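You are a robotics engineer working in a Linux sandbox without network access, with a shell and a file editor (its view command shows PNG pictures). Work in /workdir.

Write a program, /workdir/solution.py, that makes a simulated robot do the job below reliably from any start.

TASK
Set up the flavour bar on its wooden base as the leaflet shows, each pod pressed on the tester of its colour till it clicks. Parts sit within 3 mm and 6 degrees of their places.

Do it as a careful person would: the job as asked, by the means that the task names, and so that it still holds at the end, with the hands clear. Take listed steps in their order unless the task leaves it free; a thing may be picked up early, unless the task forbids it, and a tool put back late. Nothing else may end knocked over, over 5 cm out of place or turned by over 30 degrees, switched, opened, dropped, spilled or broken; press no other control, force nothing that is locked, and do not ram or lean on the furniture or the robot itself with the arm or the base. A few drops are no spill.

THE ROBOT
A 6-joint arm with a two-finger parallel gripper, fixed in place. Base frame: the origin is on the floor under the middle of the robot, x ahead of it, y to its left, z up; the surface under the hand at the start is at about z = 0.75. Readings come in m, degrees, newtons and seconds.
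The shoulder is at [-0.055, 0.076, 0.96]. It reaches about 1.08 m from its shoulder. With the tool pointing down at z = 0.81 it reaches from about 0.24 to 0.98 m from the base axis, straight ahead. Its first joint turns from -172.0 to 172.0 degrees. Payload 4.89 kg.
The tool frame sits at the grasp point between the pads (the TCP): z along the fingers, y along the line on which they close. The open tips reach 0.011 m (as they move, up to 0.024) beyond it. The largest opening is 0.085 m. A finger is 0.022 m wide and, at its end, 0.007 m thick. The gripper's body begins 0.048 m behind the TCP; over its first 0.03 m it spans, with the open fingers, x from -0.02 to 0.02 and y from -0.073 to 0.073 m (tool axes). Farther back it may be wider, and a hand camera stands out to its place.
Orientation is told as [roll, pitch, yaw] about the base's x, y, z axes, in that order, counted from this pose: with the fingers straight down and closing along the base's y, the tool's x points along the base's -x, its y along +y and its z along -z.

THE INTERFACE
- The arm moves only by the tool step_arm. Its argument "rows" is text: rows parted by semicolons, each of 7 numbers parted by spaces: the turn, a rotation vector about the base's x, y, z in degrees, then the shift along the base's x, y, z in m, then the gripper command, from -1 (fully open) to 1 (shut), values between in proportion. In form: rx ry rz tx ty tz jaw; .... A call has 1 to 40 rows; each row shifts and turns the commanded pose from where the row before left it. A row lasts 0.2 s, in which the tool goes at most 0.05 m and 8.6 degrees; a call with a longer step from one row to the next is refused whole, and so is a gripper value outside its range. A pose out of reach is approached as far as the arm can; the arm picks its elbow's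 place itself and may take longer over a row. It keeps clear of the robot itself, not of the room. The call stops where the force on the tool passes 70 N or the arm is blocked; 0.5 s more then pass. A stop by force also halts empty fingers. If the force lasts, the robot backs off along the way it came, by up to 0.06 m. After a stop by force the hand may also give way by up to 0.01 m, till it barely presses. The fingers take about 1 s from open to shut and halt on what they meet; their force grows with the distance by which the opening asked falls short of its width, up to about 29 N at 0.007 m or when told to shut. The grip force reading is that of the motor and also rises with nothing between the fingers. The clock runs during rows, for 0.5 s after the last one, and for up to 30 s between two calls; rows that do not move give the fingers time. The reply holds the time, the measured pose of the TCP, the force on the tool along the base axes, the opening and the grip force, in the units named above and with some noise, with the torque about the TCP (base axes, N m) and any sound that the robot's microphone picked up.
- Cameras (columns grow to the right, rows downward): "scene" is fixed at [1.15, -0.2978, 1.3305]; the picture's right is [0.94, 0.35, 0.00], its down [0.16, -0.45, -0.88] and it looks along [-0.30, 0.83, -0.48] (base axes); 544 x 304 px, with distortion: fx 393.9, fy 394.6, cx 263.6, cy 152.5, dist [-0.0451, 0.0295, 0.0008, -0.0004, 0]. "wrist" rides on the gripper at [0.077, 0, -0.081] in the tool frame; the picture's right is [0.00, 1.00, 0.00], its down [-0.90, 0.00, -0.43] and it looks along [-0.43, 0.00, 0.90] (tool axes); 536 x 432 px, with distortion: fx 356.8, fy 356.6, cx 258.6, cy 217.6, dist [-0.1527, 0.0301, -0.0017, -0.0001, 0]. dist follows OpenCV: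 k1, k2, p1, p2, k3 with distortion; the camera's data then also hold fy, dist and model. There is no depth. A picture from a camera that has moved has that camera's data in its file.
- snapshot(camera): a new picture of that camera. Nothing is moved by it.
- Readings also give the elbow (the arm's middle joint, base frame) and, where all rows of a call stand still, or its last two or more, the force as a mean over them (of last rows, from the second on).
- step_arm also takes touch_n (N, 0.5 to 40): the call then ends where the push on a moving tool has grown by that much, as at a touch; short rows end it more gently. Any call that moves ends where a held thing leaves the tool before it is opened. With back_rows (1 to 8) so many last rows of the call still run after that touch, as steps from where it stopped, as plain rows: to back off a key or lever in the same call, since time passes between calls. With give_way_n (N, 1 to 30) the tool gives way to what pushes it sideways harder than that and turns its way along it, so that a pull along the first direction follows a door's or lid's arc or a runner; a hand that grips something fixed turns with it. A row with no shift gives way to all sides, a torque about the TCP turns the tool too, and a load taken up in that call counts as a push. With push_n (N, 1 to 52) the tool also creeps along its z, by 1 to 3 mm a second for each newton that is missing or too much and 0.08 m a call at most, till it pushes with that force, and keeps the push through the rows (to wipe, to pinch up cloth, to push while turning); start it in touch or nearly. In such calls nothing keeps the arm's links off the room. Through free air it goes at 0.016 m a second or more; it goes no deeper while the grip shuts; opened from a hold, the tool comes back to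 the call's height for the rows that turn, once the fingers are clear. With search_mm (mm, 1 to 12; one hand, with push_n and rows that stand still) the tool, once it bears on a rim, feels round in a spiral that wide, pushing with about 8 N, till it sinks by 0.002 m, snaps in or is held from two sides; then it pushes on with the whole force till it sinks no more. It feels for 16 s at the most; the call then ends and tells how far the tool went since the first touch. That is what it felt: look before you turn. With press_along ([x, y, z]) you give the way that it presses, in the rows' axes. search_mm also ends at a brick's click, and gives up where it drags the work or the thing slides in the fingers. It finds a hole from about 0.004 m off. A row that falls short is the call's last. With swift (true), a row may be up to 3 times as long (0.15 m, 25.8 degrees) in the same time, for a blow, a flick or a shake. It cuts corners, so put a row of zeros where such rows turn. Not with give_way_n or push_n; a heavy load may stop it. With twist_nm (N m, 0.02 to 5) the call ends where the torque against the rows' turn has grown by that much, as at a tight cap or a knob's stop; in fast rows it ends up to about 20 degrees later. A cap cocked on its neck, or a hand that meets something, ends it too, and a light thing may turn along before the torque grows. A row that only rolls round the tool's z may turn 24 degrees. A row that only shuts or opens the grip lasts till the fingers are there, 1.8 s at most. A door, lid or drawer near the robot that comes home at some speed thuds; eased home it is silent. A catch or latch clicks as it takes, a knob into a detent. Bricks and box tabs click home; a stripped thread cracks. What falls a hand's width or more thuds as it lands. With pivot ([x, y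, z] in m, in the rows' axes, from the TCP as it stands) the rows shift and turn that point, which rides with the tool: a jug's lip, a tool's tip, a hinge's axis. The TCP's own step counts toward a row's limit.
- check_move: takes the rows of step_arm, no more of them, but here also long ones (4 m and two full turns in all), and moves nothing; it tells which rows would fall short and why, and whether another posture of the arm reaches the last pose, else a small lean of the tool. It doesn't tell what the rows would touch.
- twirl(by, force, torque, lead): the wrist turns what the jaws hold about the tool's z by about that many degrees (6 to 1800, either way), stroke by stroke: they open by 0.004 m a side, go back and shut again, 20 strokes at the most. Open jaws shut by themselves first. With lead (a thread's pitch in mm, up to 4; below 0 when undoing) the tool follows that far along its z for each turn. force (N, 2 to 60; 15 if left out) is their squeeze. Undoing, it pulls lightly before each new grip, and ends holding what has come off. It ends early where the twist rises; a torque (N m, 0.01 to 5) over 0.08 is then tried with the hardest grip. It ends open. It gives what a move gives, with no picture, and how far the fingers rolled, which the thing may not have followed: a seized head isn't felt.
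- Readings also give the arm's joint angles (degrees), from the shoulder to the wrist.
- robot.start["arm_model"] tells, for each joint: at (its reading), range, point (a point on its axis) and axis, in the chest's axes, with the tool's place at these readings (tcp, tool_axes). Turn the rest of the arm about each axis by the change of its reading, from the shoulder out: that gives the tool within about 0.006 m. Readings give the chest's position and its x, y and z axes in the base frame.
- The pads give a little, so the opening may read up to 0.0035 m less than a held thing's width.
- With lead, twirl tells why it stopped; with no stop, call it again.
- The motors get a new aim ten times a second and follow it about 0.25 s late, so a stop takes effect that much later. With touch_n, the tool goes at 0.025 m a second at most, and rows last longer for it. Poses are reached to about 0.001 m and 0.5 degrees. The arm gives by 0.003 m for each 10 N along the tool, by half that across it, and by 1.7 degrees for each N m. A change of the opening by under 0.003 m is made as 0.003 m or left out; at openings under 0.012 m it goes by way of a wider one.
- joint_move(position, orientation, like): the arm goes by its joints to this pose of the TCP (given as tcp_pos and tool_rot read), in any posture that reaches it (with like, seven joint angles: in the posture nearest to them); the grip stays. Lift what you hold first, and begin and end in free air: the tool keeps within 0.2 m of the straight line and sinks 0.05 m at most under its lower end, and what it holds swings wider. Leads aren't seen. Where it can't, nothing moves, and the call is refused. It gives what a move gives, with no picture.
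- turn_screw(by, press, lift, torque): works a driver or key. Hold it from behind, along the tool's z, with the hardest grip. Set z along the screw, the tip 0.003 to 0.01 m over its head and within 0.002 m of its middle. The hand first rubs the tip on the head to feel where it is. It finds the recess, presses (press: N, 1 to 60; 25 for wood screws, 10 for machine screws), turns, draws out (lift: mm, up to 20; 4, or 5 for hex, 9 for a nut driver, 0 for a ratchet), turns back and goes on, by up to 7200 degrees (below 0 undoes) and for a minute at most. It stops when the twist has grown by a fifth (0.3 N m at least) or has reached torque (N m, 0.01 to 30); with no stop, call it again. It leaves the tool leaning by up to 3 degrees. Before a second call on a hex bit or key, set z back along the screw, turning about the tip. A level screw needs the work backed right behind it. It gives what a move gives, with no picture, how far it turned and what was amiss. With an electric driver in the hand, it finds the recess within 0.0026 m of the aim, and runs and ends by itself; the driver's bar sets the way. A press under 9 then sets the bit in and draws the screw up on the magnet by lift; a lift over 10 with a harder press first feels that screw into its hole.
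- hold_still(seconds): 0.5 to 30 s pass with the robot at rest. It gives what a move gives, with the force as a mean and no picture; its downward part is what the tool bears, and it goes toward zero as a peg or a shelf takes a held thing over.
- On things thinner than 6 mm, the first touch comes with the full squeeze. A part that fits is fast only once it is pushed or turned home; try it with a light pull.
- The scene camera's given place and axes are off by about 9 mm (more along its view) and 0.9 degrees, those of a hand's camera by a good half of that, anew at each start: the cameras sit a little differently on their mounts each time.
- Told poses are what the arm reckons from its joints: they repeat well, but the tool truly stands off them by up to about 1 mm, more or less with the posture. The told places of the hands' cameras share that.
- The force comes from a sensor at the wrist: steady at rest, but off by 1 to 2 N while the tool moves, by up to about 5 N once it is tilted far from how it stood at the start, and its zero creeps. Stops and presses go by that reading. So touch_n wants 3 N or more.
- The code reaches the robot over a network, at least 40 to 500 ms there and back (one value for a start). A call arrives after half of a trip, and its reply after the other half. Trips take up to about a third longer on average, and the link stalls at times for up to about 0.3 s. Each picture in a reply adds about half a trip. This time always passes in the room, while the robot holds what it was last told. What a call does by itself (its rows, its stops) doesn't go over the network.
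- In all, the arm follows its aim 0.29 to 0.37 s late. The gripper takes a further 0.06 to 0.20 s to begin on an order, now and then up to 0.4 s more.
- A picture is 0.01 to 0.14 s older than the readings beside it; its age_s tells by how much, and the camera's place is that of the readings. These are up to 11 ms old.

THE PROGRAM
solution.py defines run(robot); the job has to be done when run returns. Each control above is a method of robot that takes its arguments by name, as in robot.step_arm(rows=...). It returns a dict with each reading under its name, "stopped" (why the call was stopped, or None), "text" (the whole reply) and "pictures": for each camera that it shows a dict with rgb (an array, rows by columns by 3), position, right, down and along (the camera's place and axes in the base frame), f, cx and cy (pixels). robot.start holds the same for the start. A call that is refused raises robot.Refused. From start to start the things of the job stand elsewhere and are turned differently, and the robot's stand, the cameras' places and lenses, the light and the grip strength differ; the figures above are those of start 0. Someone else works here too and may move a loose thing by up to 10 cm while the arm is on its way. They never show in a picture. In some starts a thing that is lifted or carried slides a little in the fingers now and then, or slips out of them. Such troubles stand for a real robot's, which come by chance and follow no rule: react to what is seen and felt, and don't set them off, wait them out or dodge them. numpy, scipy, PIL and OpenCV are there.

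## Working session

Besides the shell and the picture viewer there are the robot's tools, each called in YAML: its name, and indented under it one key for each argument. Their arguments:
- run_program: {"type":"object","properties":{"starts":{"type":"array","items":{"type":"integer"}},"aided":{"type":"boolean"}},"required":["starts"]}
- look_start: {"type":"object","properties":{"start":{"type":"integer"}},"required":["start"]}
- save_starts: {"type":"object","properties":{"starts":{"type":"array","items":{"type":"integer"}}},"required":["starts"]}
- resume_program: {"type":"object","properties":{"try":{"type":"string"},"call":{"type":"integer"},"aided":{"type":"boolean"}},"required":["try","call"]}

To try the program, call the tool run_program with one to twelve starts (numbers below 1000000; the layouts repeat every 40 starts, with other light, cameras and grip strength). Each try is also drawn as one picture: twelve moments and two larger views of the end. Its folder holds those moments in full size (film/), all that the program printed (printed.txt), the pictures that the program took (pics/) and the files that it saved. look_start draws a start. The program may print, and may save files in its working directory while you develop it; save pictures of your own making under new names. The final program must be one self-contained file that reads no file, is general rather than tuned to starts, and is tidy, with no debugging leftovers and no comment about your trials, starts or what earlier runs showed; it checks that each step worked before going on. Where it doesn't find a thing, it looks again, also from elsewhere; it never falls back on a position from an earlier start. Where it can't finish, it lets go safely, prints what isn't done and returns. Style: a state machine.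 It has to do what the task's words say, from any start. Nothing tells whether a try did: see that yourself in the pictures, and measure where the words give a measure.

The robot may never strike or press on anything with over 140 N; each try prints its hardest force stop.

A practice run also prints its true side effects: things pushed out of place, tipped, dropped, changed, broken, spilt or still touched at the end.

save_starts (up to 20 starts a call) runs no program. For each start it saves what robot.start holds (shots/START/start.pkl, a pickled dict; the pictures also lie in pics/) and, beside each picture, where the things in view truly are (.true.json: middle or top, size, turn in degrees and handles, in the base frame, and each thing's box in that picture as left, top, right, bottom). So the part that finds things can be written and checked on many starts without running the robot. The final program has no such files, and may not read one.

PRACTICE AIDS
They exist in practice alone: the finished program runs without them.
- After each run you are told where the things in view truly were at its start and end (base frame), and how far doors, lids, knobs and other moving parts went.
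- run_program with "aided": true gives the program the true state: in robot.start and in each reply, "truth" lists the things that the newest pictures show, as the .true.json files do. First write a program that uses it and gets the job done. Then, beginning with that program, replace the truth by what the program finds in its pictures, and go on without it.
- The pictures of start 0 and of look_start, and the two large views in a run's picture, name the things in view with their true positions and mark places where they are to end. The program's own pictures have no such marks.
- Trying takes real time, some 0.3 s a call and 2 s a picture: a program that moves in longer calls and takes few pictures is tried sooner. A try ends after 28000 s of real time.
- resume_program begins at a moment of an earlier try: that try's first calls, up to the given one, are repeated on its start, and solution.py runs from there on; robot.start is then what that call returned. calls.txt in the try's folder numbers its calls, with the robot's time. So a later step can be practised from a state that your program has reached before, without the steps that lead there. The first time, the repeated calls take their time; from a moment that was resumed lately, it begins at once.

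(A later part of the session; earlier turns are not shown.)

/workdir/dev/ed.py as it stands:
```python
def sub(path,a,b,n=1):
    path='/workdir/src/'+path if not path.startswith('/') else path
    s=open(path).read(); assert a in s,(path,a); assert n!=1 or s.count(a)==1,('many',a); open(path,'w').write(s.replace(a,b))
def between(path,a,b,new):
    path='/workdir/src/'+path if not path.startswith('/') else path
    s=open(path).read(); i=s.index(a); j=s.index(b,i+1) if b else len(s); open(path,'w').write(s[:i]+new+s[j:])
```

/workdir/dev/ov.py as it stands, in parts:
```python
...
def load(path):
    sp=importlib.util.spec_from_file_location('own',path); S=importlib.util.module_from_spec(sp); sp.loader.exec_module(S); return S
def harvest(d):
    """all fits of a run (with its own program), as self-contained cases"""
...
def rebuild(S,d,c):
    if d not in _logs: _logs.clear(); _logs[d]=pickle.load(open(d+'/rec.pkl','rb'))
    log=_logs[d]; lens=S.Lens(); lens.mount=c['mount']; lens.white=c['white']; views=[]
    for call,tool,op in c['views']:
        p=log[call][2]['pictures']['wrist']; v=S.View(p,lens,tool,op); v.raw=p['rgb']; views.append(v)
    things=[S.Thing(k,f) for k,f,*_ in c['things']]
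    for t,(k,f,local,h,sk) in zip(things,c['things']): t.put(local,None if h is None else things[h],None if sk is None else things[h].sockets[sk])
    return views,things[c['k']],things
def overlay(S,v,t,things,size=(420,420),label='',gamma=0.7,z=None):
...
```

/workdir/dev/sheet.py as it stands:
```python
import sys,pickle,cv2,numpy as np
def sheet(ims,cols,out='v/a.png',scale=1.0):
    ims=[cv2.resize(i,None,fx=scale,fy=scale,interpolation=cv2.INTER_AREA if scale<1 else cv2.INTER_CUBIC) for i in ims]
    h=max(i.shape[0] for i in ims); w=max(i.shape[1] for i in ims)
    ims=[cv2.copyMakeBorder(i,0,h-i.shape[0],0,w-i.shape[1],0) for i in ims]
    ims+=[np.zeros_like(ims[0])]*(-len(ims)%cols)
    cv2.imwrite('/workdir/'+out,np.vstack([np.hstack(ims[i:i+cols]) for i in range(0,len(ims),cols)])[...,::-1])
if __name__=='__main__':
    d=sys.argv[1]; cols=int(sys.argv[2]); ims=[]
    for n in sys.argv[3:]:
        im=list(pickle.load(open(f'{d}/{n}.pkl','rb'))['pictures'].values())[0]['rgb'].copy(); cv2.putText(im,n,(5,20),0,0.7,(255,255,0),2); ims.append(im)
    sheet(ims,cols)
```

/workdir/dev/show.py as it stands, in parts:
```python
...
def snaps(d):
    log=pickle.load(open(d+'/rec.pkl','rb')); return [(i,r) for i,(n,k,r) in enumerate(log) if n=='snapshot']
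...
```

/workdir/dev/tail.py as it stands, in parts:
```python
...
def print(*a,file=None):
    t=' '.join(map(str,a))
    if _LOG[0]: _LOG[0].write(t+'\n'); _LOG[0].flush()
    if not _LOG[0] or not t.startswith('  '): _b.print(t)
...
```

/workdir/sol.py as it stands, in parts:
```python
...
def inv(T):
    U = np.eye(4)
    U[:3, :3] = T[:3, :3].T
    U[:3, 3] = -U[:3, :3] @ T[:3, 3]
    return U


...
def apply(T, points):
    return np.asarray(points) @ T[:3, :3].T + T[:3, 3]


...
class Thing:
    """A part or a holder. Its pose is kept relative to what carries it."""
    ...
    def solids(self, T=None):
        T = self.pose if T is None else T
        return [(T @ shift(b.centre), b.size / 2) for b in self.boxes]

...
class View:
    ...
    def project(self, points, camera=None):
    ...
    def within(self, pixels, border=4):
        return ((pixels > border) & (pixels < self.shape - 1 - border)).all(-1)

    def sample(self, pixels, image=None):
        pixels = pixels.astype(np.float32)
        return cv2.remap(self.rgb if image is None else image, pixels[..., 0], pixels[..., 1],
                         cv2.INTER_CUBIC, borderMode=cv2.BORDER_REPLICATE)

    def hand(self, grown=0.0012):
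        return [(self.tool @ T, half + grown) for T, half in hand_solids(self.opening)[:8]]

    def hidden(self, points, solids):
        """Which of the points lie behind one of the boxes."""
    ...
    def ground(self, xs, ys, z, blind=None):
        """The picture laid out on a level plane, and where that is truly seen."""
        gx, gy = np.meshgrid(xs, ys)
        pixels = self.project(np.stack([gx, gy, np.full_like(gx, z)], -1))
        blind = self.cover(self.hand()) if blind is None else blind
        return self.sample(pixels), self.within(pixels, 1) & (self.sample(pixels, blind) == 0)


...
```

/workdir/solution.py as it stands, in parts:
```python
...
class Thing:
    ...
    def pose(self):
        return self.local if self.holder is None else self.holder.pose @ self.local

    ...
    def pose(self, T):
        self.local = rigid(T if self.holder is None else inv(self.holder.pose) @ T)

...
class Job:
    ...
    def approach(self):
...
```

```bash
cd /workdir; awk '/^  \[188\]/,/^  \[285\]/' runs/011_start32/trace.txt | cut -c1-120 | head -75
```

```text
  [188] LOCATE tobacco pod
       fit base           0.72 n540 [ 0.2 -0.1 -0.2 -0.  -0.  -0. ]
       fit tobacco pod    0.31 n40 [ 0.1 -1.  -2.2  0.8  0.1 -0.1]
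  [190] SEARCH tobacco pod
       fit tobacco pod    0.49 n42 [ 0.2 -1.  -2.5  0.9  0.2 -0.1]
  [192] LOCATE tobacco pod
       fit base           0.72 n537 [-0.1  0.2  0.3  0.   0.  -0. ]
       fit tobacco pod    0.31 n40 [ 0.1 -1.  -2.3  0.8  0.1 -0. ]
  [194] SEARCH tobacco pod
       fit tobacco pod    0.50 n42 [ 0.3 -1.1 -3.2  1.1  0.1 -0.1]
  [196] LOCATE tobacco pod
       fit base           0.73 n537 [ 0.1  0.  -0.1 -0.  -0.  -0. ]
       fit tobacco pod    0.30 n40 [ 0.1 -0.9 -2.6  0.9  0.1  0. ]
  [198] SEARCH tobacco pod
       fit tobacco pod    0.50 n42 [ 0.4 -1.2 -3.5  1.2  0.2 -0. ]
  [200] LOCATE tobacco pod
       fit base           0.74 n536 [-0.1 -0.2 -0.1 -0.  -0.   0. ]
       fit tobacco pod    0.33 n40 [ 0.  -1.  -2.3  0.9  0.  -0.1]
  [202] SEARCH tobacco pod
       fit tobacco pod    0.46 n42 [ 0.4 -1.  -3.   0.9  0.2 -0.1]
  [204] LOCATE tobacco pod
       fit base           0.72 n539 [ 0.3 -0.2 -0.1  0.  -0.   0. ]
       fit tobacco pod    0.27 n40 [-0.1 -1.1 -1.3  0.9 -0.1 -0.2]
  [206] SEARCH tobacco pod
       fit tobacco pod    0.51 n42 [ 0.3 -0.9 -2.8  0.9  0.2 -0. ]
  [208] LOCATE tobacco pod
       fit base           0.71 n539 [-0.1  0.3  0.1  0.   0.  -0. ]
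       fit tobacco pod    0.28 n40 [-0.  -1.  -1.8  0.8  0.  -0.2]
  [210] SEARCH tobacco pod
       fit tobacco pod    0.55 n42 [ 0.3 -1.1 -3.1  1.1  0.2 -0.1]
  [212] LOCATE tobacco pod
       fit base           0.73 n536 [-0.1 -0.  -0.  -0.  -0.   0. ]
       fit tobacco pod    0.28 n40 [ 0.1 -0.9 -2.2  0.8  0.1 -0.1]
  [214] SEARCH tobacco pod
       fit tobacco pod    0.49 n42 [ 0.4 -1.  -3.3  1.   0.2 -0.1]
  [216] LOCATE tobacco pod
       fit base           0.71 n539 [ 0.   0.   0.1 -0.   0.  -0. ]
       fit tobacco pod    0.33 n40 [ 0.1 -1.  -2.6  0.8  0.1 -0. ]
  [218] SEARCH tobacco pod
       fit tobacco pod    0.47 n42 [ 0.2 -1.1 -3.1  1.   0.1 -0. ]
  [220] LOCATE tobacco pod
       fit base           0.72 n538 [ 0.1 -0.1  0.  -0.   0.   0. ]
       fit tobacco pod    0.32 n40 [ 0.1 -1.  -2.4  0.9  0.1 -0.1]
  [222] SEARCH tobacco pod
       fit tobacco pod    0.49 n42 [ 0.4 -1.  -2.8  0.9  0.1 -0. ]
  [224] LOCATE tobacco pod
       fit base           0.72 n538 [ 0.1  0.2  0.   0.  -0.   0. ]
       fit tobacco pod    0.28 n40 [ 0.1 -0.9 -2.4  0.9  0.1 -0.1]
  [226] SEARCH tobacco pod
       fit tobacco pod    0.42 n42 [ 0.1 -1.2 -3.1  1.1  0.1 -0.1]
       discover tobacco pod True [468.4 650.3 759.1]
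  [228] LOCATE tobacco pod
  [228] INSPECT tobacco pod
       fit tobacco pod    0.43 n105 [ 0.1 -0.8 -1.1 -0.1  1.  -1.3]
       fit tobacco pod    0.57 n105 [ 0.4 -0.5 -1.7 -0.1 -1.3 -2. ]
  [232] CHOOSE_GRASP tobacco pod
       plan cost 8.3 w35 open47 tilt 4/0 lean 0.0 at [  0.   18.  -13.5] goal tester rack 
  [232] APPROACH tobacco pod
       fit tobacco pod    0.75 n48 [ 0.  -0.6 -0.1  0.2  0.2 -0.4]
  [235] GRASP tobacco pod
       feel 5.0 True left 6.4  F [0.4, 0.0, 1.5]
tobacco pod: the fingers met something
  [237] RECOVER tobacco pod
  [238] LOCATE tobacco pod
  [238] INSPECT tobacco pod
       fit tobacco pod    0.56 n110 [ 1.  -0.  -1.5 -0.1  0.3  0.2]
       fit tobacco pod    0.41 n106 [ 0.5 -0.1 -0.4  1.1  1.6  1. ]
  [242] CHOOSE_GRASP tobacco pod
       plan cost 9.4 w35 open47 tilt 20/20 lean 0.0 at [  6.6  20.3 -13.5] goal tester rack 
  [242] APPROACH tobacco pod
       fit tobacco pod    0.88 n49 [-0.  -0.4 -0.1  0.4  0.3  0. ]
  [245] GRASP tobacco pod
       feel 5.0 True left 8.4  F [1.7, -0.4, 0.7]
tobacco pod: the fingers met something
  [247] RECOVER tobacco pod
```

```bash
cd /workdir/dev; export OMP_NUM_THREADS=1; cat > hv.py <<'E'
from ov import *
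for d in sys.argv[1:]: print(d,len(harvest(d)))
E
(python3 hv.py ../runs/011_start25 ../runs/011_start39 > /tmp/h1.txt 2>&1 &) ; python3 hv.py ../runs/011_start8; cat /tmp/h1.txt; cat show.py
```

```text
../runs/011_start8 366
import sys,pickle;sys.path.insert(0,'/workdir/dev')
from sheet import sheet
import cv2
def snaps(d):
    log=pickle.load(open(d+'/rec.pkl','rb')); return [(i,r) for i,(n,k,r) in enumerate(log) if n=='snapshot']
if __name__=='__main__':
    # show.py cols scale dir:idx,idx ...
    cols=int(sys.argv[1]); sc=float(sys.argv[2]); ims=[]
    for a in sys.argv[3:]:
        d,ix=a.split(':'); S=snaps(d)
        for k in (range(len(S)) if ix=='all' else map(int,ix.split(','))):
            im=list(S[k][1]['pictures'].values())[0]['rgb'].copy(); cv2.putText(im,'%s #%d c%d'%(d.split('_')[-1],k,S[k][0]),(5,20),0,0.6,(255,255,0),2); ims.append(im)
    sheet(ims,cols,scale=sc)
```

```bash
cd /workdir/dev; export OMP_NUM_THREADS=1; sleep 30; cat /tmp/h1.txt; awk '/^  \[217\]/,/^  \[262\]/' ../runs/011_start8/trace.txt | cut -c1-120 | grep -v "^       fit .*rack"; python3 - <<'E'
from ov import *
S=load('../runs/011_start8/solution.py')
d='../runs/011_start8'; C=harvest(d); ims=[]
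for c in C:
    if c['state']=='approach' and 'pod' in c['name'] and c['call'] in (220,230,254,264):
        views,t,things=rebuild(S,d,c); t.pose=c['pose']; ims.append(overlay(S,views[-1],t,things,label='%s %s %.2f'%(c['call'],c['name'],c['score']),z=2.2))
        print(c['call'],np.round(t.pose[:3,3]*1e3,1),np.round(t.pose[:3,:3],2).tolist())
sheet(ims,4)
E
```

```text
../runs/011_start25 413
../runs/011_start39 308
  [217] CHOOSE_GRASP vanilla pod
       plan cost 8.4 w35 open47 tilt 2/0 lean 0.0 at [  8.   18.  -13.5] goal tester rack 
  [217] APPROACH vanilla pod
       fit vanilla pod    0.79 n50 [ 0.3  0.3 -0.   0.1  0.1 -0.3]
  [220] GRASP vanilla pod
       feel 5.0 True left 7.0  F [0.2, 0.8, 1.1]
vanilla pod: the fingers met something
  [222] RECOVER vanilla pod
  [223] LOCATE vanilla pod
  [223] INSPECT vanilla pod
       fit vanilla pod    0.58 n110 [-0.  -0.4  0.2  0.7  1.2  0.3]
       fit vanilla pod    0.51 n112 [-0.8 -0.2  0.8  1.5  0.8  1.7]
  [227] CHOOSE_GRASP vanilla pod
       plan cost 9.3 w35 open47 tilt 21/20 lean 0.0 at [ 10.6  20.3 -13.5] goal tester rack 
  [227] APPROACH vanilla pod
       fit vanilla pod    0.86 n50 [ 0.5 -0.2  0.1  0.1  0.1  0. ]
  [230] GRASP vanilla pod
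       feel 5.0 True left 5.2  F [0.8, 1.6, 1.6]
vanilla pod: the fingers met something
  [232] RECOVER vanilla pod
  [233] LOCATE cherry pod
  [233] SEARCH cherry pod
       discover cherry pod True [549.9 805.1 759.1]
  [235] LOCATE cherry pod
  [235] INSPECT cherry pod
       fit cherry pod     0.81 n100 [-0.9 -0.7  1.7  0.3 -0.4 -1.4]
       fit cherry pod     0.60 n97 [-0.9 -0.3  1.4  1.3 -0.3 -1. ]
  [239] CHOOSE_GRASP cherry pod
  [239] DRAG cherry pod
       grip 0.0
       fit cherry pod     0.90 n35 [-0.2  0.1 -0.2  0.   0.3 -0.1]
       feel 4.0 True left 7.7  F [0.5, 1.1, 2.1]
       push 5.0 moved [17.7 18.1 -0.1] F [-1.9, -0.7, 5.5]
  [245] SEARCH cherry pod
       discover cherry pod True [566.3 822.3 758.4]
  [247] LOCATE cherry pod
  [247] INSPECT cherry pod
       fit cherry pod     0.86 n107 [-0.4 -1.   2.  -0.4 -0.7  0.1]
       fit cherry pod     0.61 n108 [-0.3 -0.6  1.6  0.5 -0.6  0.7]
  [251] CHOOSE_GRASP cherry pod
       plan cost 8.1 w35 open47 tilt 20/20 lean 0.0 at [  2.6  20.3 -13.5] goal None 
  [251] APPROACH cherry pod
       fit cherry pod     0.94 n50 [ 0.1 -0.1  0.1  0.2  0.   0.2]
  [254] GRASP cherry pod
       feel 5.0 True left 6.1  F [0.6, 3.0, 2.7]
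cherry pod: the fingers met something
  [256] RECOVER cherry pod
  [257] LOCATE vanilla pod
  [257] INSPECT vanilla pod
       fit vanilla pod    0.74 n110 [ 0.1 -1.   0.6 -0.3  0.2 -1. ]
       fit vanilla pod    0.55 n106 [-0.6 -0.7  0.9  1.9  1.5  0.6]
  [261] CHOOSE_GRASP vanilla pod
       plan cost 9.6 w35 open47 tilt 10/10 lean 0.0 at [  7.4  19.5 -13.5] goal tester rack 
  [261] APPROACH vanilla pod
       fit vanilla pod    0.73 n46 [-0.4 -0.4  0.  -0.   0.  -1.1]
  [264] GRASP vanilla pod
       feel 5.0 True left 4.9  F [1.0, 0.7, 1.7]
vanilla pod: the fingers met something
  [266] RECOVER vanilla pod
  [267] LOCATE vanilla pod
  [267] INSPECT vanilla pod
       fit vanilla pod    0.69 n105 [ 0.7 -0.3 -0.1 -0.5  0.2  0.3]
       fit vanilla pod    0.49 n106 [-0.1  0.4  0.1  1.3  1.   1.8]
  [271] CHOOSE_GRASP vanilla pod
       plan cost 11.6 w35 open47 tilt 35/35 lean 0.0 at [ 11.4  20.1 -13.5] goal tester rack 
  [271] APPROACH vanilla pod
       fit vanilla pod    0.55 n45 [-1.1 -0.3  0.2  0.1  0.  -0.2]
  [274] GRASP vanilla pod
       feel 5.0 True left 5.8  F [2.6, 3.4, 2.9]
vanilla pod: the fingers met something
  [276] RECOVER vanilla pod
  [277] LOCATE cherry pod
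  [277] INSPECT cherry pod
       fit cherry pod     0.82 n112 [ 0.  -0.3 -0.1 -0.3 -0.2 -0.1]
       fit cherry pod     0.56 n108 [-0.2 -0.1  0.1 -0.  -0.2  0. ]
  [281] CHOOSE_GRASP cherry pod
       plan cost 8.5 w35 open47 tilt 20/20 lean 0.0 at [ 10.6  20.3 -13.5] goal None 
  [281] APPROACH cherry pod
       fit cherry pod     0.92 n50 [0.4 0.2 0.3 0.3 0.1 0. ]
  [284] GRASP cherry pod
       feel 5.0 True left 4.8  F [1.4, 0.9, 2.6]
cherry pod: the fingers met something
  [286] RECOVER cherry pod
  [287] LOCATE cherry pod
  [287] INSPECT cherry pod
       fit cherry pod     0.83 n107 [ 0.1 -0.6 -0.4  0.1 -0.2 -0.5]
       fit cherry pod     0.59 n116 [ 0.1 -0.3 -0.5  1.8  0.1  0.7]
  [291] CHOOSE_GRASP cherry pod
       plan cost 8.7 w35 open47 tilt 21/20 lean 0.0 at [  2.6  20.3 -13.5] goal None 
  [291] APPROACH cherry pod
       fit cherry pod     0.68 n49 [-1.3 -0.6  0.2  0.1  0.  -0.3]
  [294] GRASP cherry pod
       feel 5.0 True left 6.1  F [1.9, 2.3, 2.7]
cherry pod: the fingers met something
  [296] RECOVER cherry pod
  [297] LOCATE vanilla pod
  [297] INSPECT vanilla pod
       fit vanilla pod    0.77 n109 [ 1.7 -0.6 -0.4  0.1  0.5  0.5]
       fit vanilla pod    0.52 n106 [ 0.7 -0.3  0.6  1.9  0.7  0.7]
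  [301] CHOOSE_GRASP vanilla pod
  [301] DRAG vanilla pod
       grip 0.0
       fit vanilla pod    0.81 n48 [-0.7 -0.2  0.  -0.6  0.2 -0.3]
       feel 4.0 True left 5.2  F [0.0, -0.4, 1.2]
       push 5.0 moved [-17.3 -17.1  -0.3] F [1.2, 1.1, 4.5]
  [307] SEARCH vanilla pod
       discover vanilla pod True [474.4 607.3 756.9]
  [309] LOCATE vanilla pod
  [309] INSPECT vanilla pod
       fit vanilla pod    0.74 n109 [-0.1 -0.   1.  -0.7  0.   0.1]
       fit vanilla pod    0.37 n105 [-0.7  1.4  0.4 -0.6 -0.1  0.2]
  [313] CHOOSE_GRASP vanilla pod
       plan cost 5.2 w24 open36 tilt 44/45 lean 0.0 at [ 0.  19.6 15. ] goal vanilla tester flip
  [313] APPROACH vanilla pod
       fit vanilla pod    0.00 n54 [ 0.  0. -0.  0.  0.  0.]
vanilla pod: it is no longer where it was
  [316] RECOVER vanilla pod
  [317] LOCATE cherry pod
  [317] INSPECT cherry pod
       fit cherry pod     0.77 n111 [ 1.4  0.   0.4 -0.4 -0.  -0.2]
       fit cherry pod     0.55 n108 [0.9 0.2 0.9 0.  0.1 0.3]
  [321] CHOOSE_GRASP cherry pod
       plan cost 9.0 w35 open47 tilt 20/20 lean 0.0 at [ 10.6  20.3 -13.5] goal None 
  [321] APPROACH cherry pod
       fit cherry pod     0.62 n51 [-1.1 -0.4  0.1  0.1  0.1  0.5]
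  [324] GRASP cherry pod
       feel 5.0 True left 4.3  F [1.7, 2.1, 2.7]
cherry pod: the fingers met something
  [326] RECOVER cherry pod
  [327] LOCATE cherry pod
  [327] INSPECT cherry pod
       fit cherry pod     0.77 n112 [ 1.4  0.1 -0.6 -0.  -0.4 -0.5]
       fit cherry pod     0.53 n108 [ 0.9  0.4 -0.2  1.   0.2  0.5]
  [331] CHOOSE_GRASP cherry pod
       plan cost 9.8 w24 open36 tilt 35/35 lean 0.0 at [ 0.  20.8 -8.2] goal tester rack 
  [331] APPROACH cherry pod
       fit cherry pod     0.83 n54 [-0.2 -1.2 -0.  -0.1 -0.1 -0.3]
  [334] GRASP cherry pod
       feel 5.0 False left 0.5  F [-1.4, 0.4, 1.4]
       grip 24.0
  [338] CARRY cherry pod
       fit cherry pod     0.64 n39 [ 0.6 -0.2  0.4  0.   0.3  0. ]
       fit cherry pod     0.70 n41 [ 0.8 -0.1  1.4  0.1 -1.7  0. ]
  [340] AIM cherry pod
       fit cherry pod     0.69 n41 [-0.3  0.  -0.1 -0.  -0.2  0. ]
       fit cherry pod     0.64 n48 [ 0.1 -0.   0.4  0.  -1.9 -0. ]
  [342] INSERT cherry pod
       feel 4.0 True left 12.2 short 4.2 of 0.0 F [-3.5, 0.7, 1.3]
  [344] RELEASE cherry pod
  [346] LOCATE vanilla pod
  [346] INSPECT vanilla pod
       fit vanilla pod    0.00 n109 [ 0.  0.  0. -0. -0. -0.]
       fit vanilla pod    0.00 n105 [ 0.  0.  0. -0.  0.  0.]
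vanilla pod: it is not where it was seen
  [350] RECOVER vanilla pod
  [351] LOCATE cherry pod
  [351] INSPECT cherry pod
       fit cherry pod     0.66 n104 [ 0.2  1.2 -2.8  0.4  0.7  0. ]
       fit cherry pod     0.42 n103 [-1.8  1.6  0.5  0.2  0.8  0.3]
  [355] CHOOSE_GRASP cherry pod
       plan cost 4.9 w24 open36 tilt 44/45 lean 0.0 at [ 0.  19.6 15. ] goal cherry tester flip
  [355] APPROACH cherry pod
       fit cherry pod     0.68 n55 [-0.5  0.7 -0.1  0.   0.   0. ]
  [358] GRASP cherry pod
       feel 5.0 False left 1.1  F [2.9, 2.9, 2.3]
       grip 24.0
  [362] CARRY cherry pod
       fit base           0.75 n236 [-0.1 -0.4 -0.3 -0.  -0.  -0.1]
       fit cherry pod     0.46 n38 [-0.6  0.  -0.3 -0.  -0.3  0. ]
       fit cherry pod     0.77 n43 [-4.1  0.   1.1  0.   3.5 -0. ]
  [364] AIM cherry pod
       fit base           0.70 n296 [ 0.2 -0.4  0.7 -0.1  0.1 -0. ]
       fit cherry tester  0.96 n114 [ 0.   0.  -0.1 -0.1  0.1 -0. ]
       fit cherry pod     0.89 n43 [-0.3 -0.  -0.1  0.  -0.1  0. ]
       fit cherry pod     0.90 n48 [-0.9 -0.  -0.1  0.   0.8  0. ]
  [366] INSERT cherry pod
       feel 4.0 True left 7.5 short 1.5 of 8.0 F [2.2, 4.4, 3.0]
  [368] RELEASE cherry pod
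  [370] CHECK cherry pod
       fit base           0.79 n314 [-0.1  0.5 -0.2 -0.1 -0.   0. ]
       fit cherry pod     0.86 n35 [ 0.1 -0.3  1.8  0.4 -0.   0. ]
  [371] JUDGE cherry pod
  [371] PRESS cherry pod
       grip 0.0
       feel 4.0 True left 6.1  F [0.0, 0.2, 2.0]
       push 15.0 moved [ 0.2 -0.4 -0.4] F [-0.3, -0.1, 14.8]
     !![375] heard=snap stopped=None
       push 28.0 moved [ 0.5  0.4 -1.2] F [-1.2, -0.5, 27.0]
  [377] CHECK cherry pod
       fit base           0.77 n413 [ 0.1  0.3  0.   0.1 -0.   0.2]
       fit cherry pod     0.68 n22 [ 0.3  0.2  0.7 -0.1  0.3  0.1]
  [378] JUDGE cherry pod
  [378] LOCATE post
       fit post           0.65 n43 [ 0.2 -0.   0.  -0.1 -0.   0. ]
  [380] CHOOSE_GRASP post
       plan cost 0.5 w18 open30 tilt 10/10 lean 0.0 at [ 0.  -2.2 71.7] goal base 
  [380] APPROACH post
       fit post           0.85 n70 [ 0.1  0.   0.  -0.1  0.   0.2]
  [383] GRASP post
       feel 5.0 False left 0.7  F [1.1, 1.1, 0.9]
       grip 18.0
  [387] CARRY post
     !![387] heard=None stopped=stopped in row 5: the held thing left the tool; the commanded pose is now the measured o
post: stopped in row 5: the held thing left the tool; the commanded pose is now the measured one
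  [388] RECOVER post
  [389] LOCATE post
       fit post           0.92 n39 [ 0.1  0.   0.   0.1 -0.  -0. ]
  [391] CHOOSE_GRASP post
       plan cost 0.5 w18 open30 tilt 10/10 lean 0.0 at [ 0.  -2.2 71.7] goal base 
  [391] APPROACH post
       fit post           0.94 n70 [0. 0. 0. 0. 0. 0.]
  [394] GRASP post
       feel 5.0 False left 0.4  F [0.3, 1.2, 0.9]
       grip 18.0
  [398] CARRY post
       fit base           0.80 n544 [-0.3 -0.4  0.1  0.1  0.  -0. ]
       fit post           0.97 n52 [-0.4 -0.  -0.3  0.1  0.1 -0. ]
       fit post           0.96 n50 [ 0.1 -0.  -0.8  0.1  0.2 -0. ]
  [400] AIM post
       fit base           0.77 n398 [ 0.2 -0.1  0.   0.   0.   0. ]
       fit post           0.74 n53 [ 0.3  0.   0.1 -0.1  0.   0. ]
       fit post           0.71 n53 [ 0.5  0.  -0.  -0.1  0.2  0. ]
  [402] INSERT post
       feel 4.0 True left 5.7 short -0.3 of 19.0 F [0.3, 1.1, 1.6]
  [404] RELEASE post
  [406] CHECK post
       fit base           0.74 n483 [ 0.2  0.   0.2 -0.   0.1  0.1]
       fit post           0.66 n67 [ 0.1  0.1 -0.5 -0.2  0.1 -0.1]
  [407] JUDGE post
  [407] LOCATE post
  [407] SEARCH post
       fit post           0.48 n15 [ 0.1 -0.  -0.   0.   0.2  0. ]
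  [409] LOCATE post
       fit post           0.10 n34 [ 0.   0.  -0.  -0.1  0.2  0. ]
  [411] SEARCH post
       fit post           0.27 n66 [-0.5 -0.  -1.5  0.2 -2.1 -0.1]
       fit post           0.14 n42 [-0.   0.  -0.  -0.2 -0.2 -0. ]
       discover post False 
       discover post True [611.7 644.7 783.3]
  [415] LOCATE post
  [415] INSPECT post
       fit post           0.42 n129 [-0.1 -0.4  0.3  1.3 -2.1  0.9]
       fit post           0.42 n129 [-0.  -0.4  0.3  1.3 -2.1  0.9]
post: it is not where it was seen
  [419] RECOVER post
  [420] LOCATE post
  [420] SEARCH post
       discover post True [603.1 632.4 783.3]
  [422] LOCATE post
  [422] INSPECT post
       fit post           0.29 n136 [ 0.6 -0.9  0.2 -1.5  1.4  4.4]
       fit post           0.29 n136 [ 0.5 -0.9  0.1 -1.5  1.4  4.3]
post: it is not where it was seen
  [426] RECOVER post
  [427] LOCATE post
  [427] SEARCH post
       discover post True [628.8 646.2 762.4]
  [429] LOCATE post
  [429] INSPECT post
       fit post           0.39 n129 [-2.7  1.6 -0.8 -0.6 -1.9 -0.1]
       fit post           0.39 n129 [-2.7  1.6 -0.8 -0.6 -1.9 -0.1]
post: it is not where it was seen
  [433] RECOVER post
  [434] LOCATE post
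  [434] SEARCH post
       discover post True [625.  649.3 761.3]
  [436] LOCATE post
  [436] INSPECT post
       fit post           0.40 n128 [ 0.8 -1.3  0.2 -0.1 -1.5  8.4]
       fit post           0.40 n128 [ 0.7 -1.3  0.2 -0.2 -1.5  8.4]
post: it is not where it was seen
  [440] RECOVER post
  [441] LOCATE post
  [441] SEARCH post
       discover post True [626.7 648.2 760.4]
  [443] LOCATE post
  [443] INSPECT post
       fit post           0.52 n101 [ 3.   0.4  0.1  0.9 -2.2 -0.3]
       fit post           0.51 n101 [ 3.   0.4  0.1  0.8 -2.3 -0.3]
  [447] CHOOSE_GRASP post
  [447] DRAG post
post: there is no room to take it
  [447] RECOVER post
  [448] LOCATE post
  [448] INSPECT post
       fit post           0.55 n104 [-0.  -0.4  0.1  0.9 -1.   0.2]
       fit post           0.55 n104 [-0.  -0.4  0.1  1.  -1.   0.2]
  [452] CHOOSE_GRASP post
  [452] DRAG post
post: there is no room to take it
  [452] RECOVER post
  [453] REVIEW 
       fit base           0.81 n554 [-0.2  0.3 -0.3  0.   0.  -0.1]
       fit tobacco pod    0.69 n36 [-0.3  0.1  0.3  0.3 -0.3 -0.1]
       fit menthol tester 0.68 n72 [ 0.2  0.1 -0.1 -0.2  0.1 -0. ]
       fit tobacco plate  0.61 n40 [-0.1  0.   0.6 -0.1 -0.2  0.1]
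       fit cherry tester  0.85 n74 [ 0.2  0.2 -0.5 -0.4  0.1  0.7]
       fit vanilla plate  1.00 n40 [-0.   0.  -0.7 -0.1 -0.1  0. ]
       fit menthol plate  0.97 n39 [-0.3  0.2 -1.1 -0.  -0.1 -0.2]
       fit vanilla tester 0.90 n62 [-0.   0.2 -1.  -0.2  0.   0.1]
       fit tobacco tester 0.84 n74 [-0.1  0.3 -0.9 -0.4  0.  -0.2]
       fit menthol pod    0.71 n35 [ 0.  -0.   0.2  0.   0.  -0. ]
       fit cherry pod     0.69 n36 [-0.  -0.   0.1  0.  -0.1  0.1]
       fit post           0.94 n17 [ 0.1 -0.1  0.  -0.1  0.   0. ]
       fit cherry plate   0.89 n40 [ 0.1 -0.1  0.2 -0.1  0.   0.1]
  [455] RETIRE 
Not done: vanilla pod, post, header
calls 457 pics 140 cpu 229 clock 1034.5
220 [490.3 627.9 757. ] [[-0.85, -0.03, -0.53], [-0.53, 0.0, 0.85], [-0.02, 1.0, -0.02]]
230 [490.8 627.3 757.3] [[-0.85, -0.01, -0.53], [-0.53, -0.01, 0.85], [-0.01, 1.0, 0.01]]
254 [566.  821.2 760.5] [[-0.92, -0.0, -0.39], [-0.39, -0.0, 0.92], [-0.0, 1.0, 0.0]]
264 [490.5 626.  757.9] [[-0.86, -0.0, -0.5], [-0.5, -0.01, 0.86], [-0.01, 1.0, 0.0]]
```

View /workdir/v/a.png

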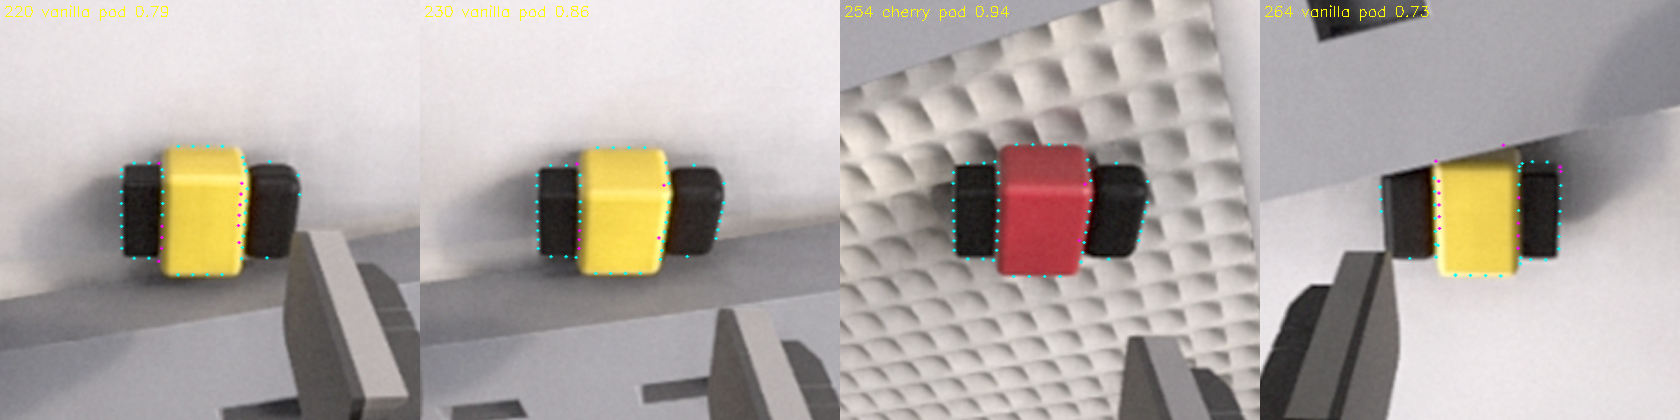

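```bash
cd /workdir/dev; python3 - <<'E'
from show import *
S=snaps('../runs/011_start8'); print([(k,i) for k,(i,r) in enumerate(S) if 378<i<416])
log=pickle.load(open('../runs/011_start8/rec.pkl','rb'))
for i in (385,386,387,388): 
    r=log[i][2]; print(i,log[i][0],r.get('tcp_pos'),r.get('tool_rot'),r.get('gripper_width'),r.get('heard'),r.get('clock'))
print(log[387][2]['text'][:600])
E
ls ../runs/011_start8/film
```

```text
[(111, 379), (112, 382), (113, 390), (114, 393), (115, 399), (116, 401), (117, 406), (118, 408), (119, 410), (120, 412), (121, 414)]
385 step_arm [0.9087, 0.3239, 0.9078] [0.0, -9.9, 39.5] 0.018 None 910.8
386 step_arm [0.9086, 0.3239, 0.9367] [0.0, -9.9, 39.5] 0.018 None 913.0
387 step_arm [0.8187, 0.3263, 0.994] [-0.1, -10.1, 40.6] 0.0 None 915.5
388 step_arm [0.8186, 0.3262, 1.0438] [0.0, -10.1, 40.6] 0.0 None 917.5
clock: 915.5
tcp_pos: [0.8187, 0.3263, 0.994]
tool_rot: [-0.1, -10.1, 40.6]
contact_force: [0.7, 1.1, 0.5]
ft_torque: [-0.12, 0.12, 0.01]
gripper_width: 0.0
gripper_force: 30.4
joint angles: [12.5, 42.5, 0.0, 55.8, 107.3, 85.3, -27.6]
elbow: [0.339, 0.0688, 1.2731]
joints allow a turn about the tool's z of: [200.0, -140.0]
chest position: [-0.0, -0.0, 0.96]
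chest axes: [[1.0, 0.0, 0.0], [0.0, 1.0, 0.0], [0.0, 0.0, 1.0]]
stopped in row 5: the held thing left the tool; the commanded pose is now the measured one
00_0s.png
01_43s.png
02_80s.png
03_120s.png
04_171s.png
05_236s.png
06_294s.png
07_404s.png
08_611s.png
09_763s.png
10_895s.png
11_1035s.png
```

```bash
cd /workdir/dev; python3 show.py 3 0.9 ../runs/011_start8:112,113,118
```

```text
(no output)
```

View /workdir/v/a.png

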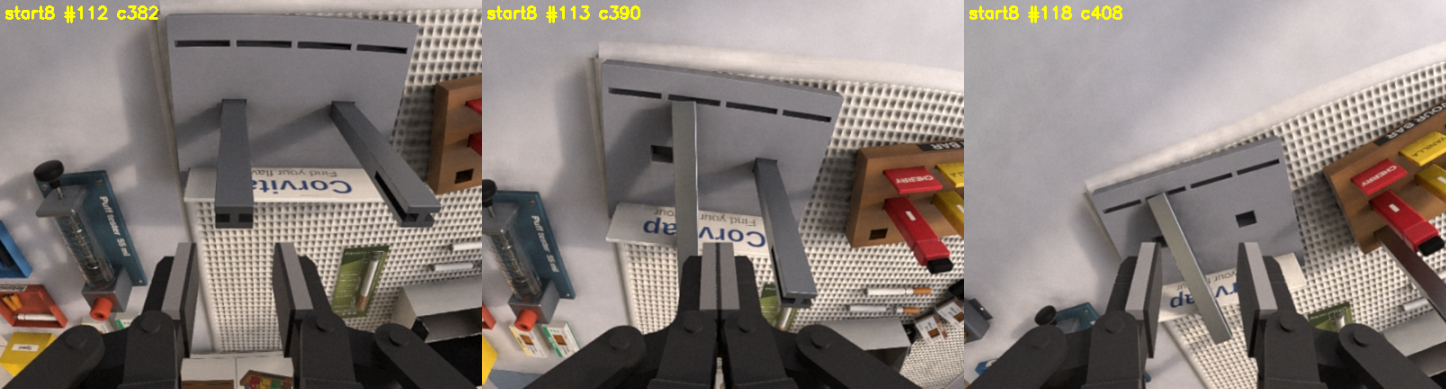

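```bash
cd /workdir/dev; export OMP_NUM_THREADS=1; ls -l --time-style=full-iso ../runs/011_*/trace.txt ../runs/011_*/printed.txt | awk '{print $7,$9}'; awk '/^  \[228\]/,/^  \[304\]/' ../runs/011_start25/trace.txt | grep -A3 -E "CARRY|AIM" | grep -E "CARRY|AIM|fit .* tester" | cut -c1-90; python3 - <<'E'
from ov import *
d='../runs/011_start25'; S=load(d+'/solution.py')
C=harvest(d); ims=[]; seen=set()
for c in C:
    if c['state']=='aim' and c['name'].split()[-1] in('plate','tester') and c['call'] in (30,157,232,288) and c['call'] not in seen:
        seen.add(c['call']); views,t,things=rebuild(S,d,c); t.pose=c['pose']; ims.append(overlay(S,views[-1],t,things,label='%s %s %.2f'%(c['call'],c['name'],c['score']),z=2.0,size=(360,520)))
sheet(ims,4)
E
```

```text
06:32:48.069254824 ../runs/011_start25/printed.txt
06:32:48.069254824 ../runs/011_start25/trace.txt
06:35:08.049261516 ../runs/011_start32/printed.txt
13:31:16.886455183 ../runs/011_start32/trace.txt
06:28:50.173243451 ../runs/011_start39/printed.txt
06:28:50.173243451 ../runs/011_start39/trace.txt
06:32:59.321255362 ../runs/011_start8/printed.txt
06:32:59.321255362 ../runs/011_start8/trace.txt
  [228] CARRY menthol tester
       fit menthol tester 0.94 n51 [ 0.2 -0.3  0.1  0.2 -0.  -0. ]
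       fit menthol tester 0.94 n51 [ 0.2 -0.3  0.2  0.2 -0.1 -0. ]
  [230] AIM menthol tester
       fit menthol tester 0.81 n49 [-0.1 -0.2 -0.1  0.2 -0.1 -0. ]
       fit menthol tester 0.81 n49 [-0.1 -0.2 -0.1  0.2 -0.1 -0. ]
  [266] CARRY menthol tester
       fit menthol tester 0.97 n50 [-0.2 -0.1 -0.1  0.1  0.   0. ]
       fit menthol tester 0.97 n50 [ 0.  -0.1 -0.4  0.1 -0.1  0. ]
  [268] AIM menthol tester
       fit menthol tester 0.78 n50 [-0.2 -0.  -0.2 -0.   0.1  0. ]
       fit menthol tester 0.81 n49 [ 0.3 -0.  -0.8 -0.  -0.1  0. ]
  [284] CARRY vanilla tester
       fit vanilla tester 0.48 n49 [ 0.1  0.   0.1  0.  -0.2  0. ]
       fit vanilla tester 0.48 n49 [ 0.5  0.  -0.2  0.  -0.4 -0. ]
  [286] AIM vanilla tester
       fit vanilla tester 0.46 n50 [-0.1 -0.   0.   0.  -0.2 -0. ]
       fit vanilla tester 0.48 n49 [-0.  -0.  -0.   0.  -0.2 -0. ]
```

View /workdir/v/a.png

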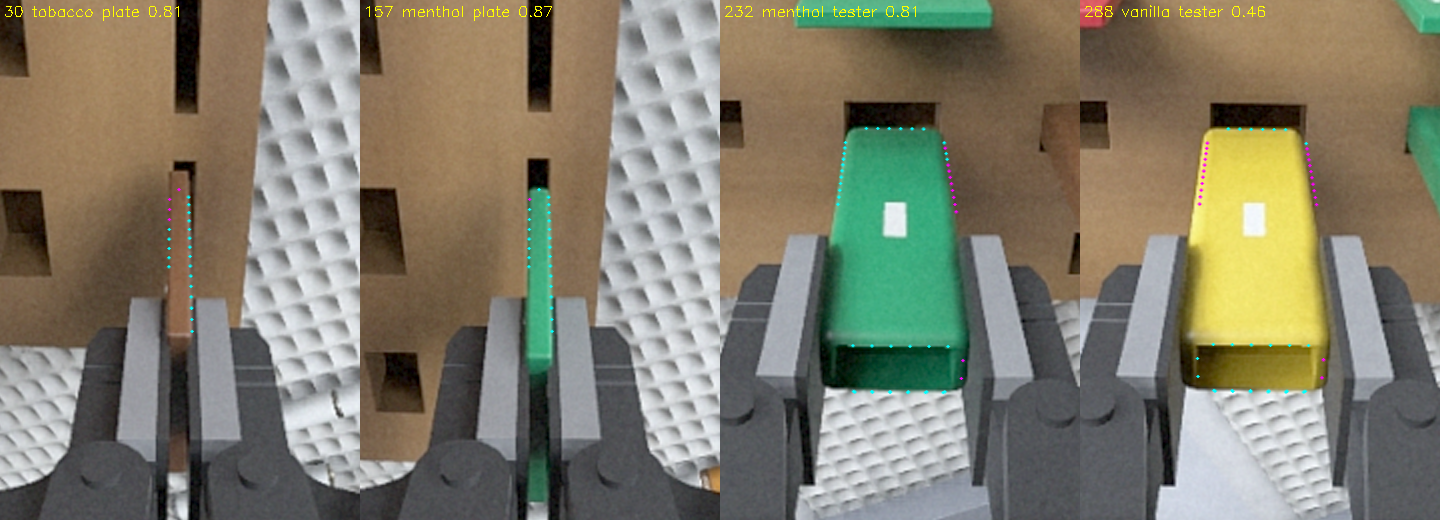

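```bash
cd /workdir/dev; export OMP_NUM_THREADS=1
awk '/^  \[372\]/,/^  \[413\]/' ../runs/011_start25/trace.txt | grep -E "push|discover|feel" | cut -c1-90; awk '/^  \[541\]/,/^  \[556\]/' ../runs/011_start25/trace.txt | cut -c1-100 | head -12; python3 - <<'E'
from ov import *
d='../runs/011_start25'; S=load(d+'/solution.py')
C=harvest(d); ims=[]
for call,name,z in ((376,'tobacco pod',1.0),(448,'tobacco pod',1.0),(546,'header',0.8)):
    c=[c for c in C if c['call']==call and c['name']==name][-1]
    views,t,things=rebuild(S,d,c); t.pose=c['pose']; ims.append(overlay(S,views[-1],t,things,label='%s %s %.2f'%(c['call'],c['name'],c['score']),z=z,size=(480,400)))
sheet(ims,3)
E
```

```text
       feel 4.0 True left 7.9  F [0.4, 0.5, 1.4]
       push 5.0 moved [ -6.  -24.3  -3.9] F [0.2, 0.0, 0.4]
       discover tobacco pod True [628.  506.8 756.3]
       feel 4.0 True left 7.0  F [0.0, 0.0, 1.4]
       push 5.0 moved [ -6.1 -24.7  -3.3] F [0.4, 0.5, 0.3]
       discover tobacco pod True [625.8 507.2 756.5]
       feel 4.0 True left 7.5  F [0.2, 0.1, 0.9]
       push 5.0 moved [ -6.  -24.9  -3.1] F [1.9, 0.5, 3.1]
       discover tobacco pod True [626.6 503.5 757. ]
       feel 4.0 True left 5.8  F [0.2, 0.4, 1.0]
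       push 5.0 moved [ -6.3 -24.4  -4.1] F [0.5, 0.8, 0.4]
       discover tobacco pod True [626.2 500.8 756.4]
       feel 4.0 True left 6.2  F [0.3, 0.3, 0.8]
       push 5.0 moved [-12.8 -20.7  -0.9] F [0.9, 2.2, 6.8]
       discover tobacco pod True [614.  480.7 756.1]
       feel 4.0 True left 6.5  F [0.3, 0.4, 0.7]
       push 5.0 moved [-16.6 -17.5   0.3] F [1.8, 2.0, 3.3]
       discover tobacco pod True [596.5 462.6 755.9]
       feel 4.0 True left 6.6  F [0.3, 0.1, 0.6]
       push 5.0 moved [-24.2   0.1  -0.2] F [2.6, 0.0, 5.3]
       discover tobacco pod True [572.7 458.5 763.3]
       discover cherry pod True [527.9 578.2 756.8]
       discover cherry pod True [553.2 529.5 756.1]
       feel 5.0 False left 0.5  F [2.0, 4.6, 2.0]
       feel 4.0 True left 8.0 short 2.0 of 8.0 F [-1.6, -3.0, 0.1]
       feel 4.0 True left 7.1  F [0.2, 0.3, 1.6]
       push 15.0 moved [ 1.   0.4 -0.9] F [-1.5, -0.8, 15.3]
       push 28.0 moved [-0.5  0.  -1.4] F [-3.3, -1.9, 28.3]
       feel 5.0 False left 0.2  F [1.3, 2.9, 1.0]
       feel 4.0 True left 7.1 short 1.1 of 19.0 F [-0.2, -0.4, 0.6]
       discover plate rack True [919.3 250.  770.7]
       feel 5.0 False left 0.1  F [0.1, 0.2, 0.2]
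       feel 4.0 True left 3.9 short -2.1 of 19.0 F [0.4, 0.7, 2.0]
  [541] JUDGE post
  [541] LOCATE header
       fit plate rack     0.79 n218 [-0.3 -0.4 -0.6  0.   0.   0. ]
       fit header         0.59 n36 [-0.4 -0.1 -0.   0.3 -0.6  0.6]
  [543] CHOOSE_GRASP header
       plan cost 4.4 w4 open16 tilt 26/25 lean 0.0 at [-28.2   0.   34.2] goal base flip
  [543] APPROACH header
       fit plate rack     0.65 n242 [ 0.7 -0.5 -0.8  0.1 -0.1  0.1]
       fit header         0.41 n85 [-0.  -0.5 -0.   1.5 -0.1 -0.2]
header: it is no longer where it was
  [546] RECOVER header
  [547] LOCATE header
```

View /workdir/v/a.png

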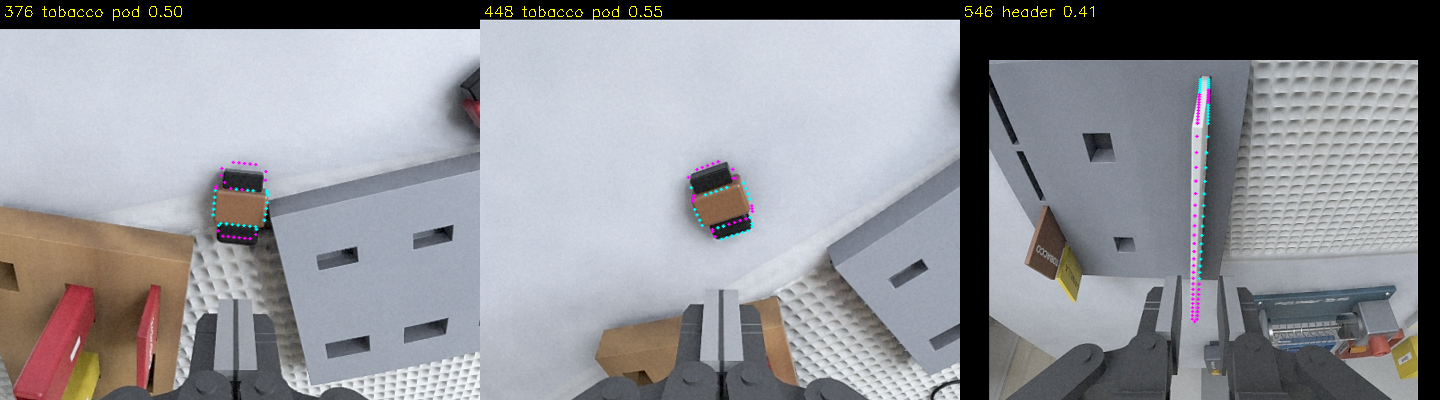

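View /workdir/start0/pics/000_scene.png

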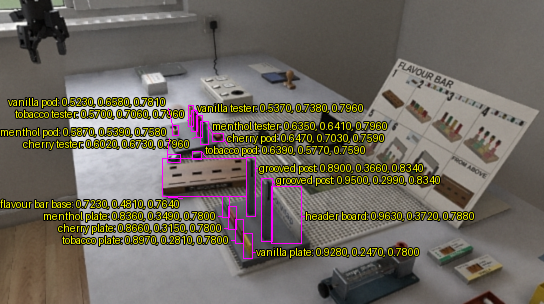

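```bash
cd /workdir/dev; export OMP_NUM_THREADS=1; python3 - <<'E'
from ov import *
import sol as S
print(cv2.__version__,hasattr(cv2,'createLineSegmentDetector'))
ims=[]
for d in ('../runs/011_start25','../runs/011_start8','../runs/011_start39'):
    C=harvest(d); c=[c for c in C if c['state']=='survey'][0]; c['mount']=C[-1]['mount']; views,t,things=rebuild(S,d,c); v=views[0]
    rgb,seen=v.ground(np.arange(0.2,1.25,0.0022),np.arange(1.0,-0.05,-0.0022),0.75); ims.append((np.clip(rgb*170,0,255)*seen[...,None]).astype(np.uint8))
sheet(ims,3)
# face textures
def face(v,t,k,s,px=4):
    b=t.boxes[0]; i=1-k; u=np.arange(-b.size[i]/2-0.002,b.size[i]/2+0.002,0.001/px); w=np.arange(b.size[2]/2+0.002,-b.size[2]/2-0.002,-0.001/px)
    P=np.zeros((len(w),len(u),3)); P[...,k]=s*b.size[k]/2; P[...,i]=u[None]*(-s if k==1 else s); P[...,2]=w[:,None]
    return (np.clip(v.sample(v.project(S.apply(t.pose,P))),0,1.5)**0.8*180).astype(np.uint8)
best={}
for d in ('../runs/011_start39','../runs/011_start25','../runs/011_start8'):
  for c in harvest(d):
    if c['quiet'] or c['score']<0.5 or c['state']=='calibrate': continue
    T=[S.Thing(k,f) for k,f,*_ in c['things']]
    views,t,things=rebuild(S,d,c); v=views[-1]
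    for t in things:
        if t.known and t.name in('vanilla plate','menthol plate','cherry tester','post','header') and t.socket is not None:
            eye=S.apply(S.inv(t.pose),v.pose[:3,3])
            for k in ((0,) if t.kind=='post' else (1,)):
                s=int(np.sign(eye[k])); q=abs(eye[k])/np.linalg.norm(eye)**2
                pts=S.apply(t.pose,[np.eye(3)[k]*s*(t.size[k]/2+0.001)+(0,0,z*t.size[2]) for z in(-0.2,0,0.2,0.45)])
                if v.within(v.project(pts)).all() and not v.hidden(pts,v.hand()+[x for o in things if o.known and o is not t for x in o.solids()]).any():
                    key=(t.name,s*int(np.sign(t.local[0,0])) if False else s)
                    if q>best.get(key,(0,))[0]: best[key]=(q,face(v,t,k,s,3))
H=500; row=[]
for key in sorted(best):
    im=best[key][1]; row.append(cv2.copyMakeBorder(im,0,H-im.shape[0],0,8,cv2.BORDER_CONSTANT)); print(key,im.shape)
cv2.imwrite('/workdir/v/b.png',np.hstack(row)[...,::-1])
E
```

```text
4.12.0 True
('cherry tester', -1) (247, 84, 3)
('cherry tester', 1) (247, 84, 3)
('header', -1) (192, 523, 3)
('menthol plate', -1) (144, 132, 3)
('menthol plate', 1) (144, 132, 3)
('post', -1) (477, 55, 3)
('post', 1) (477, 55, 3)
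('vanilla plate', -1) (144, 132, 3)
('vanilla plate', 1) (144, 132, 3)
```

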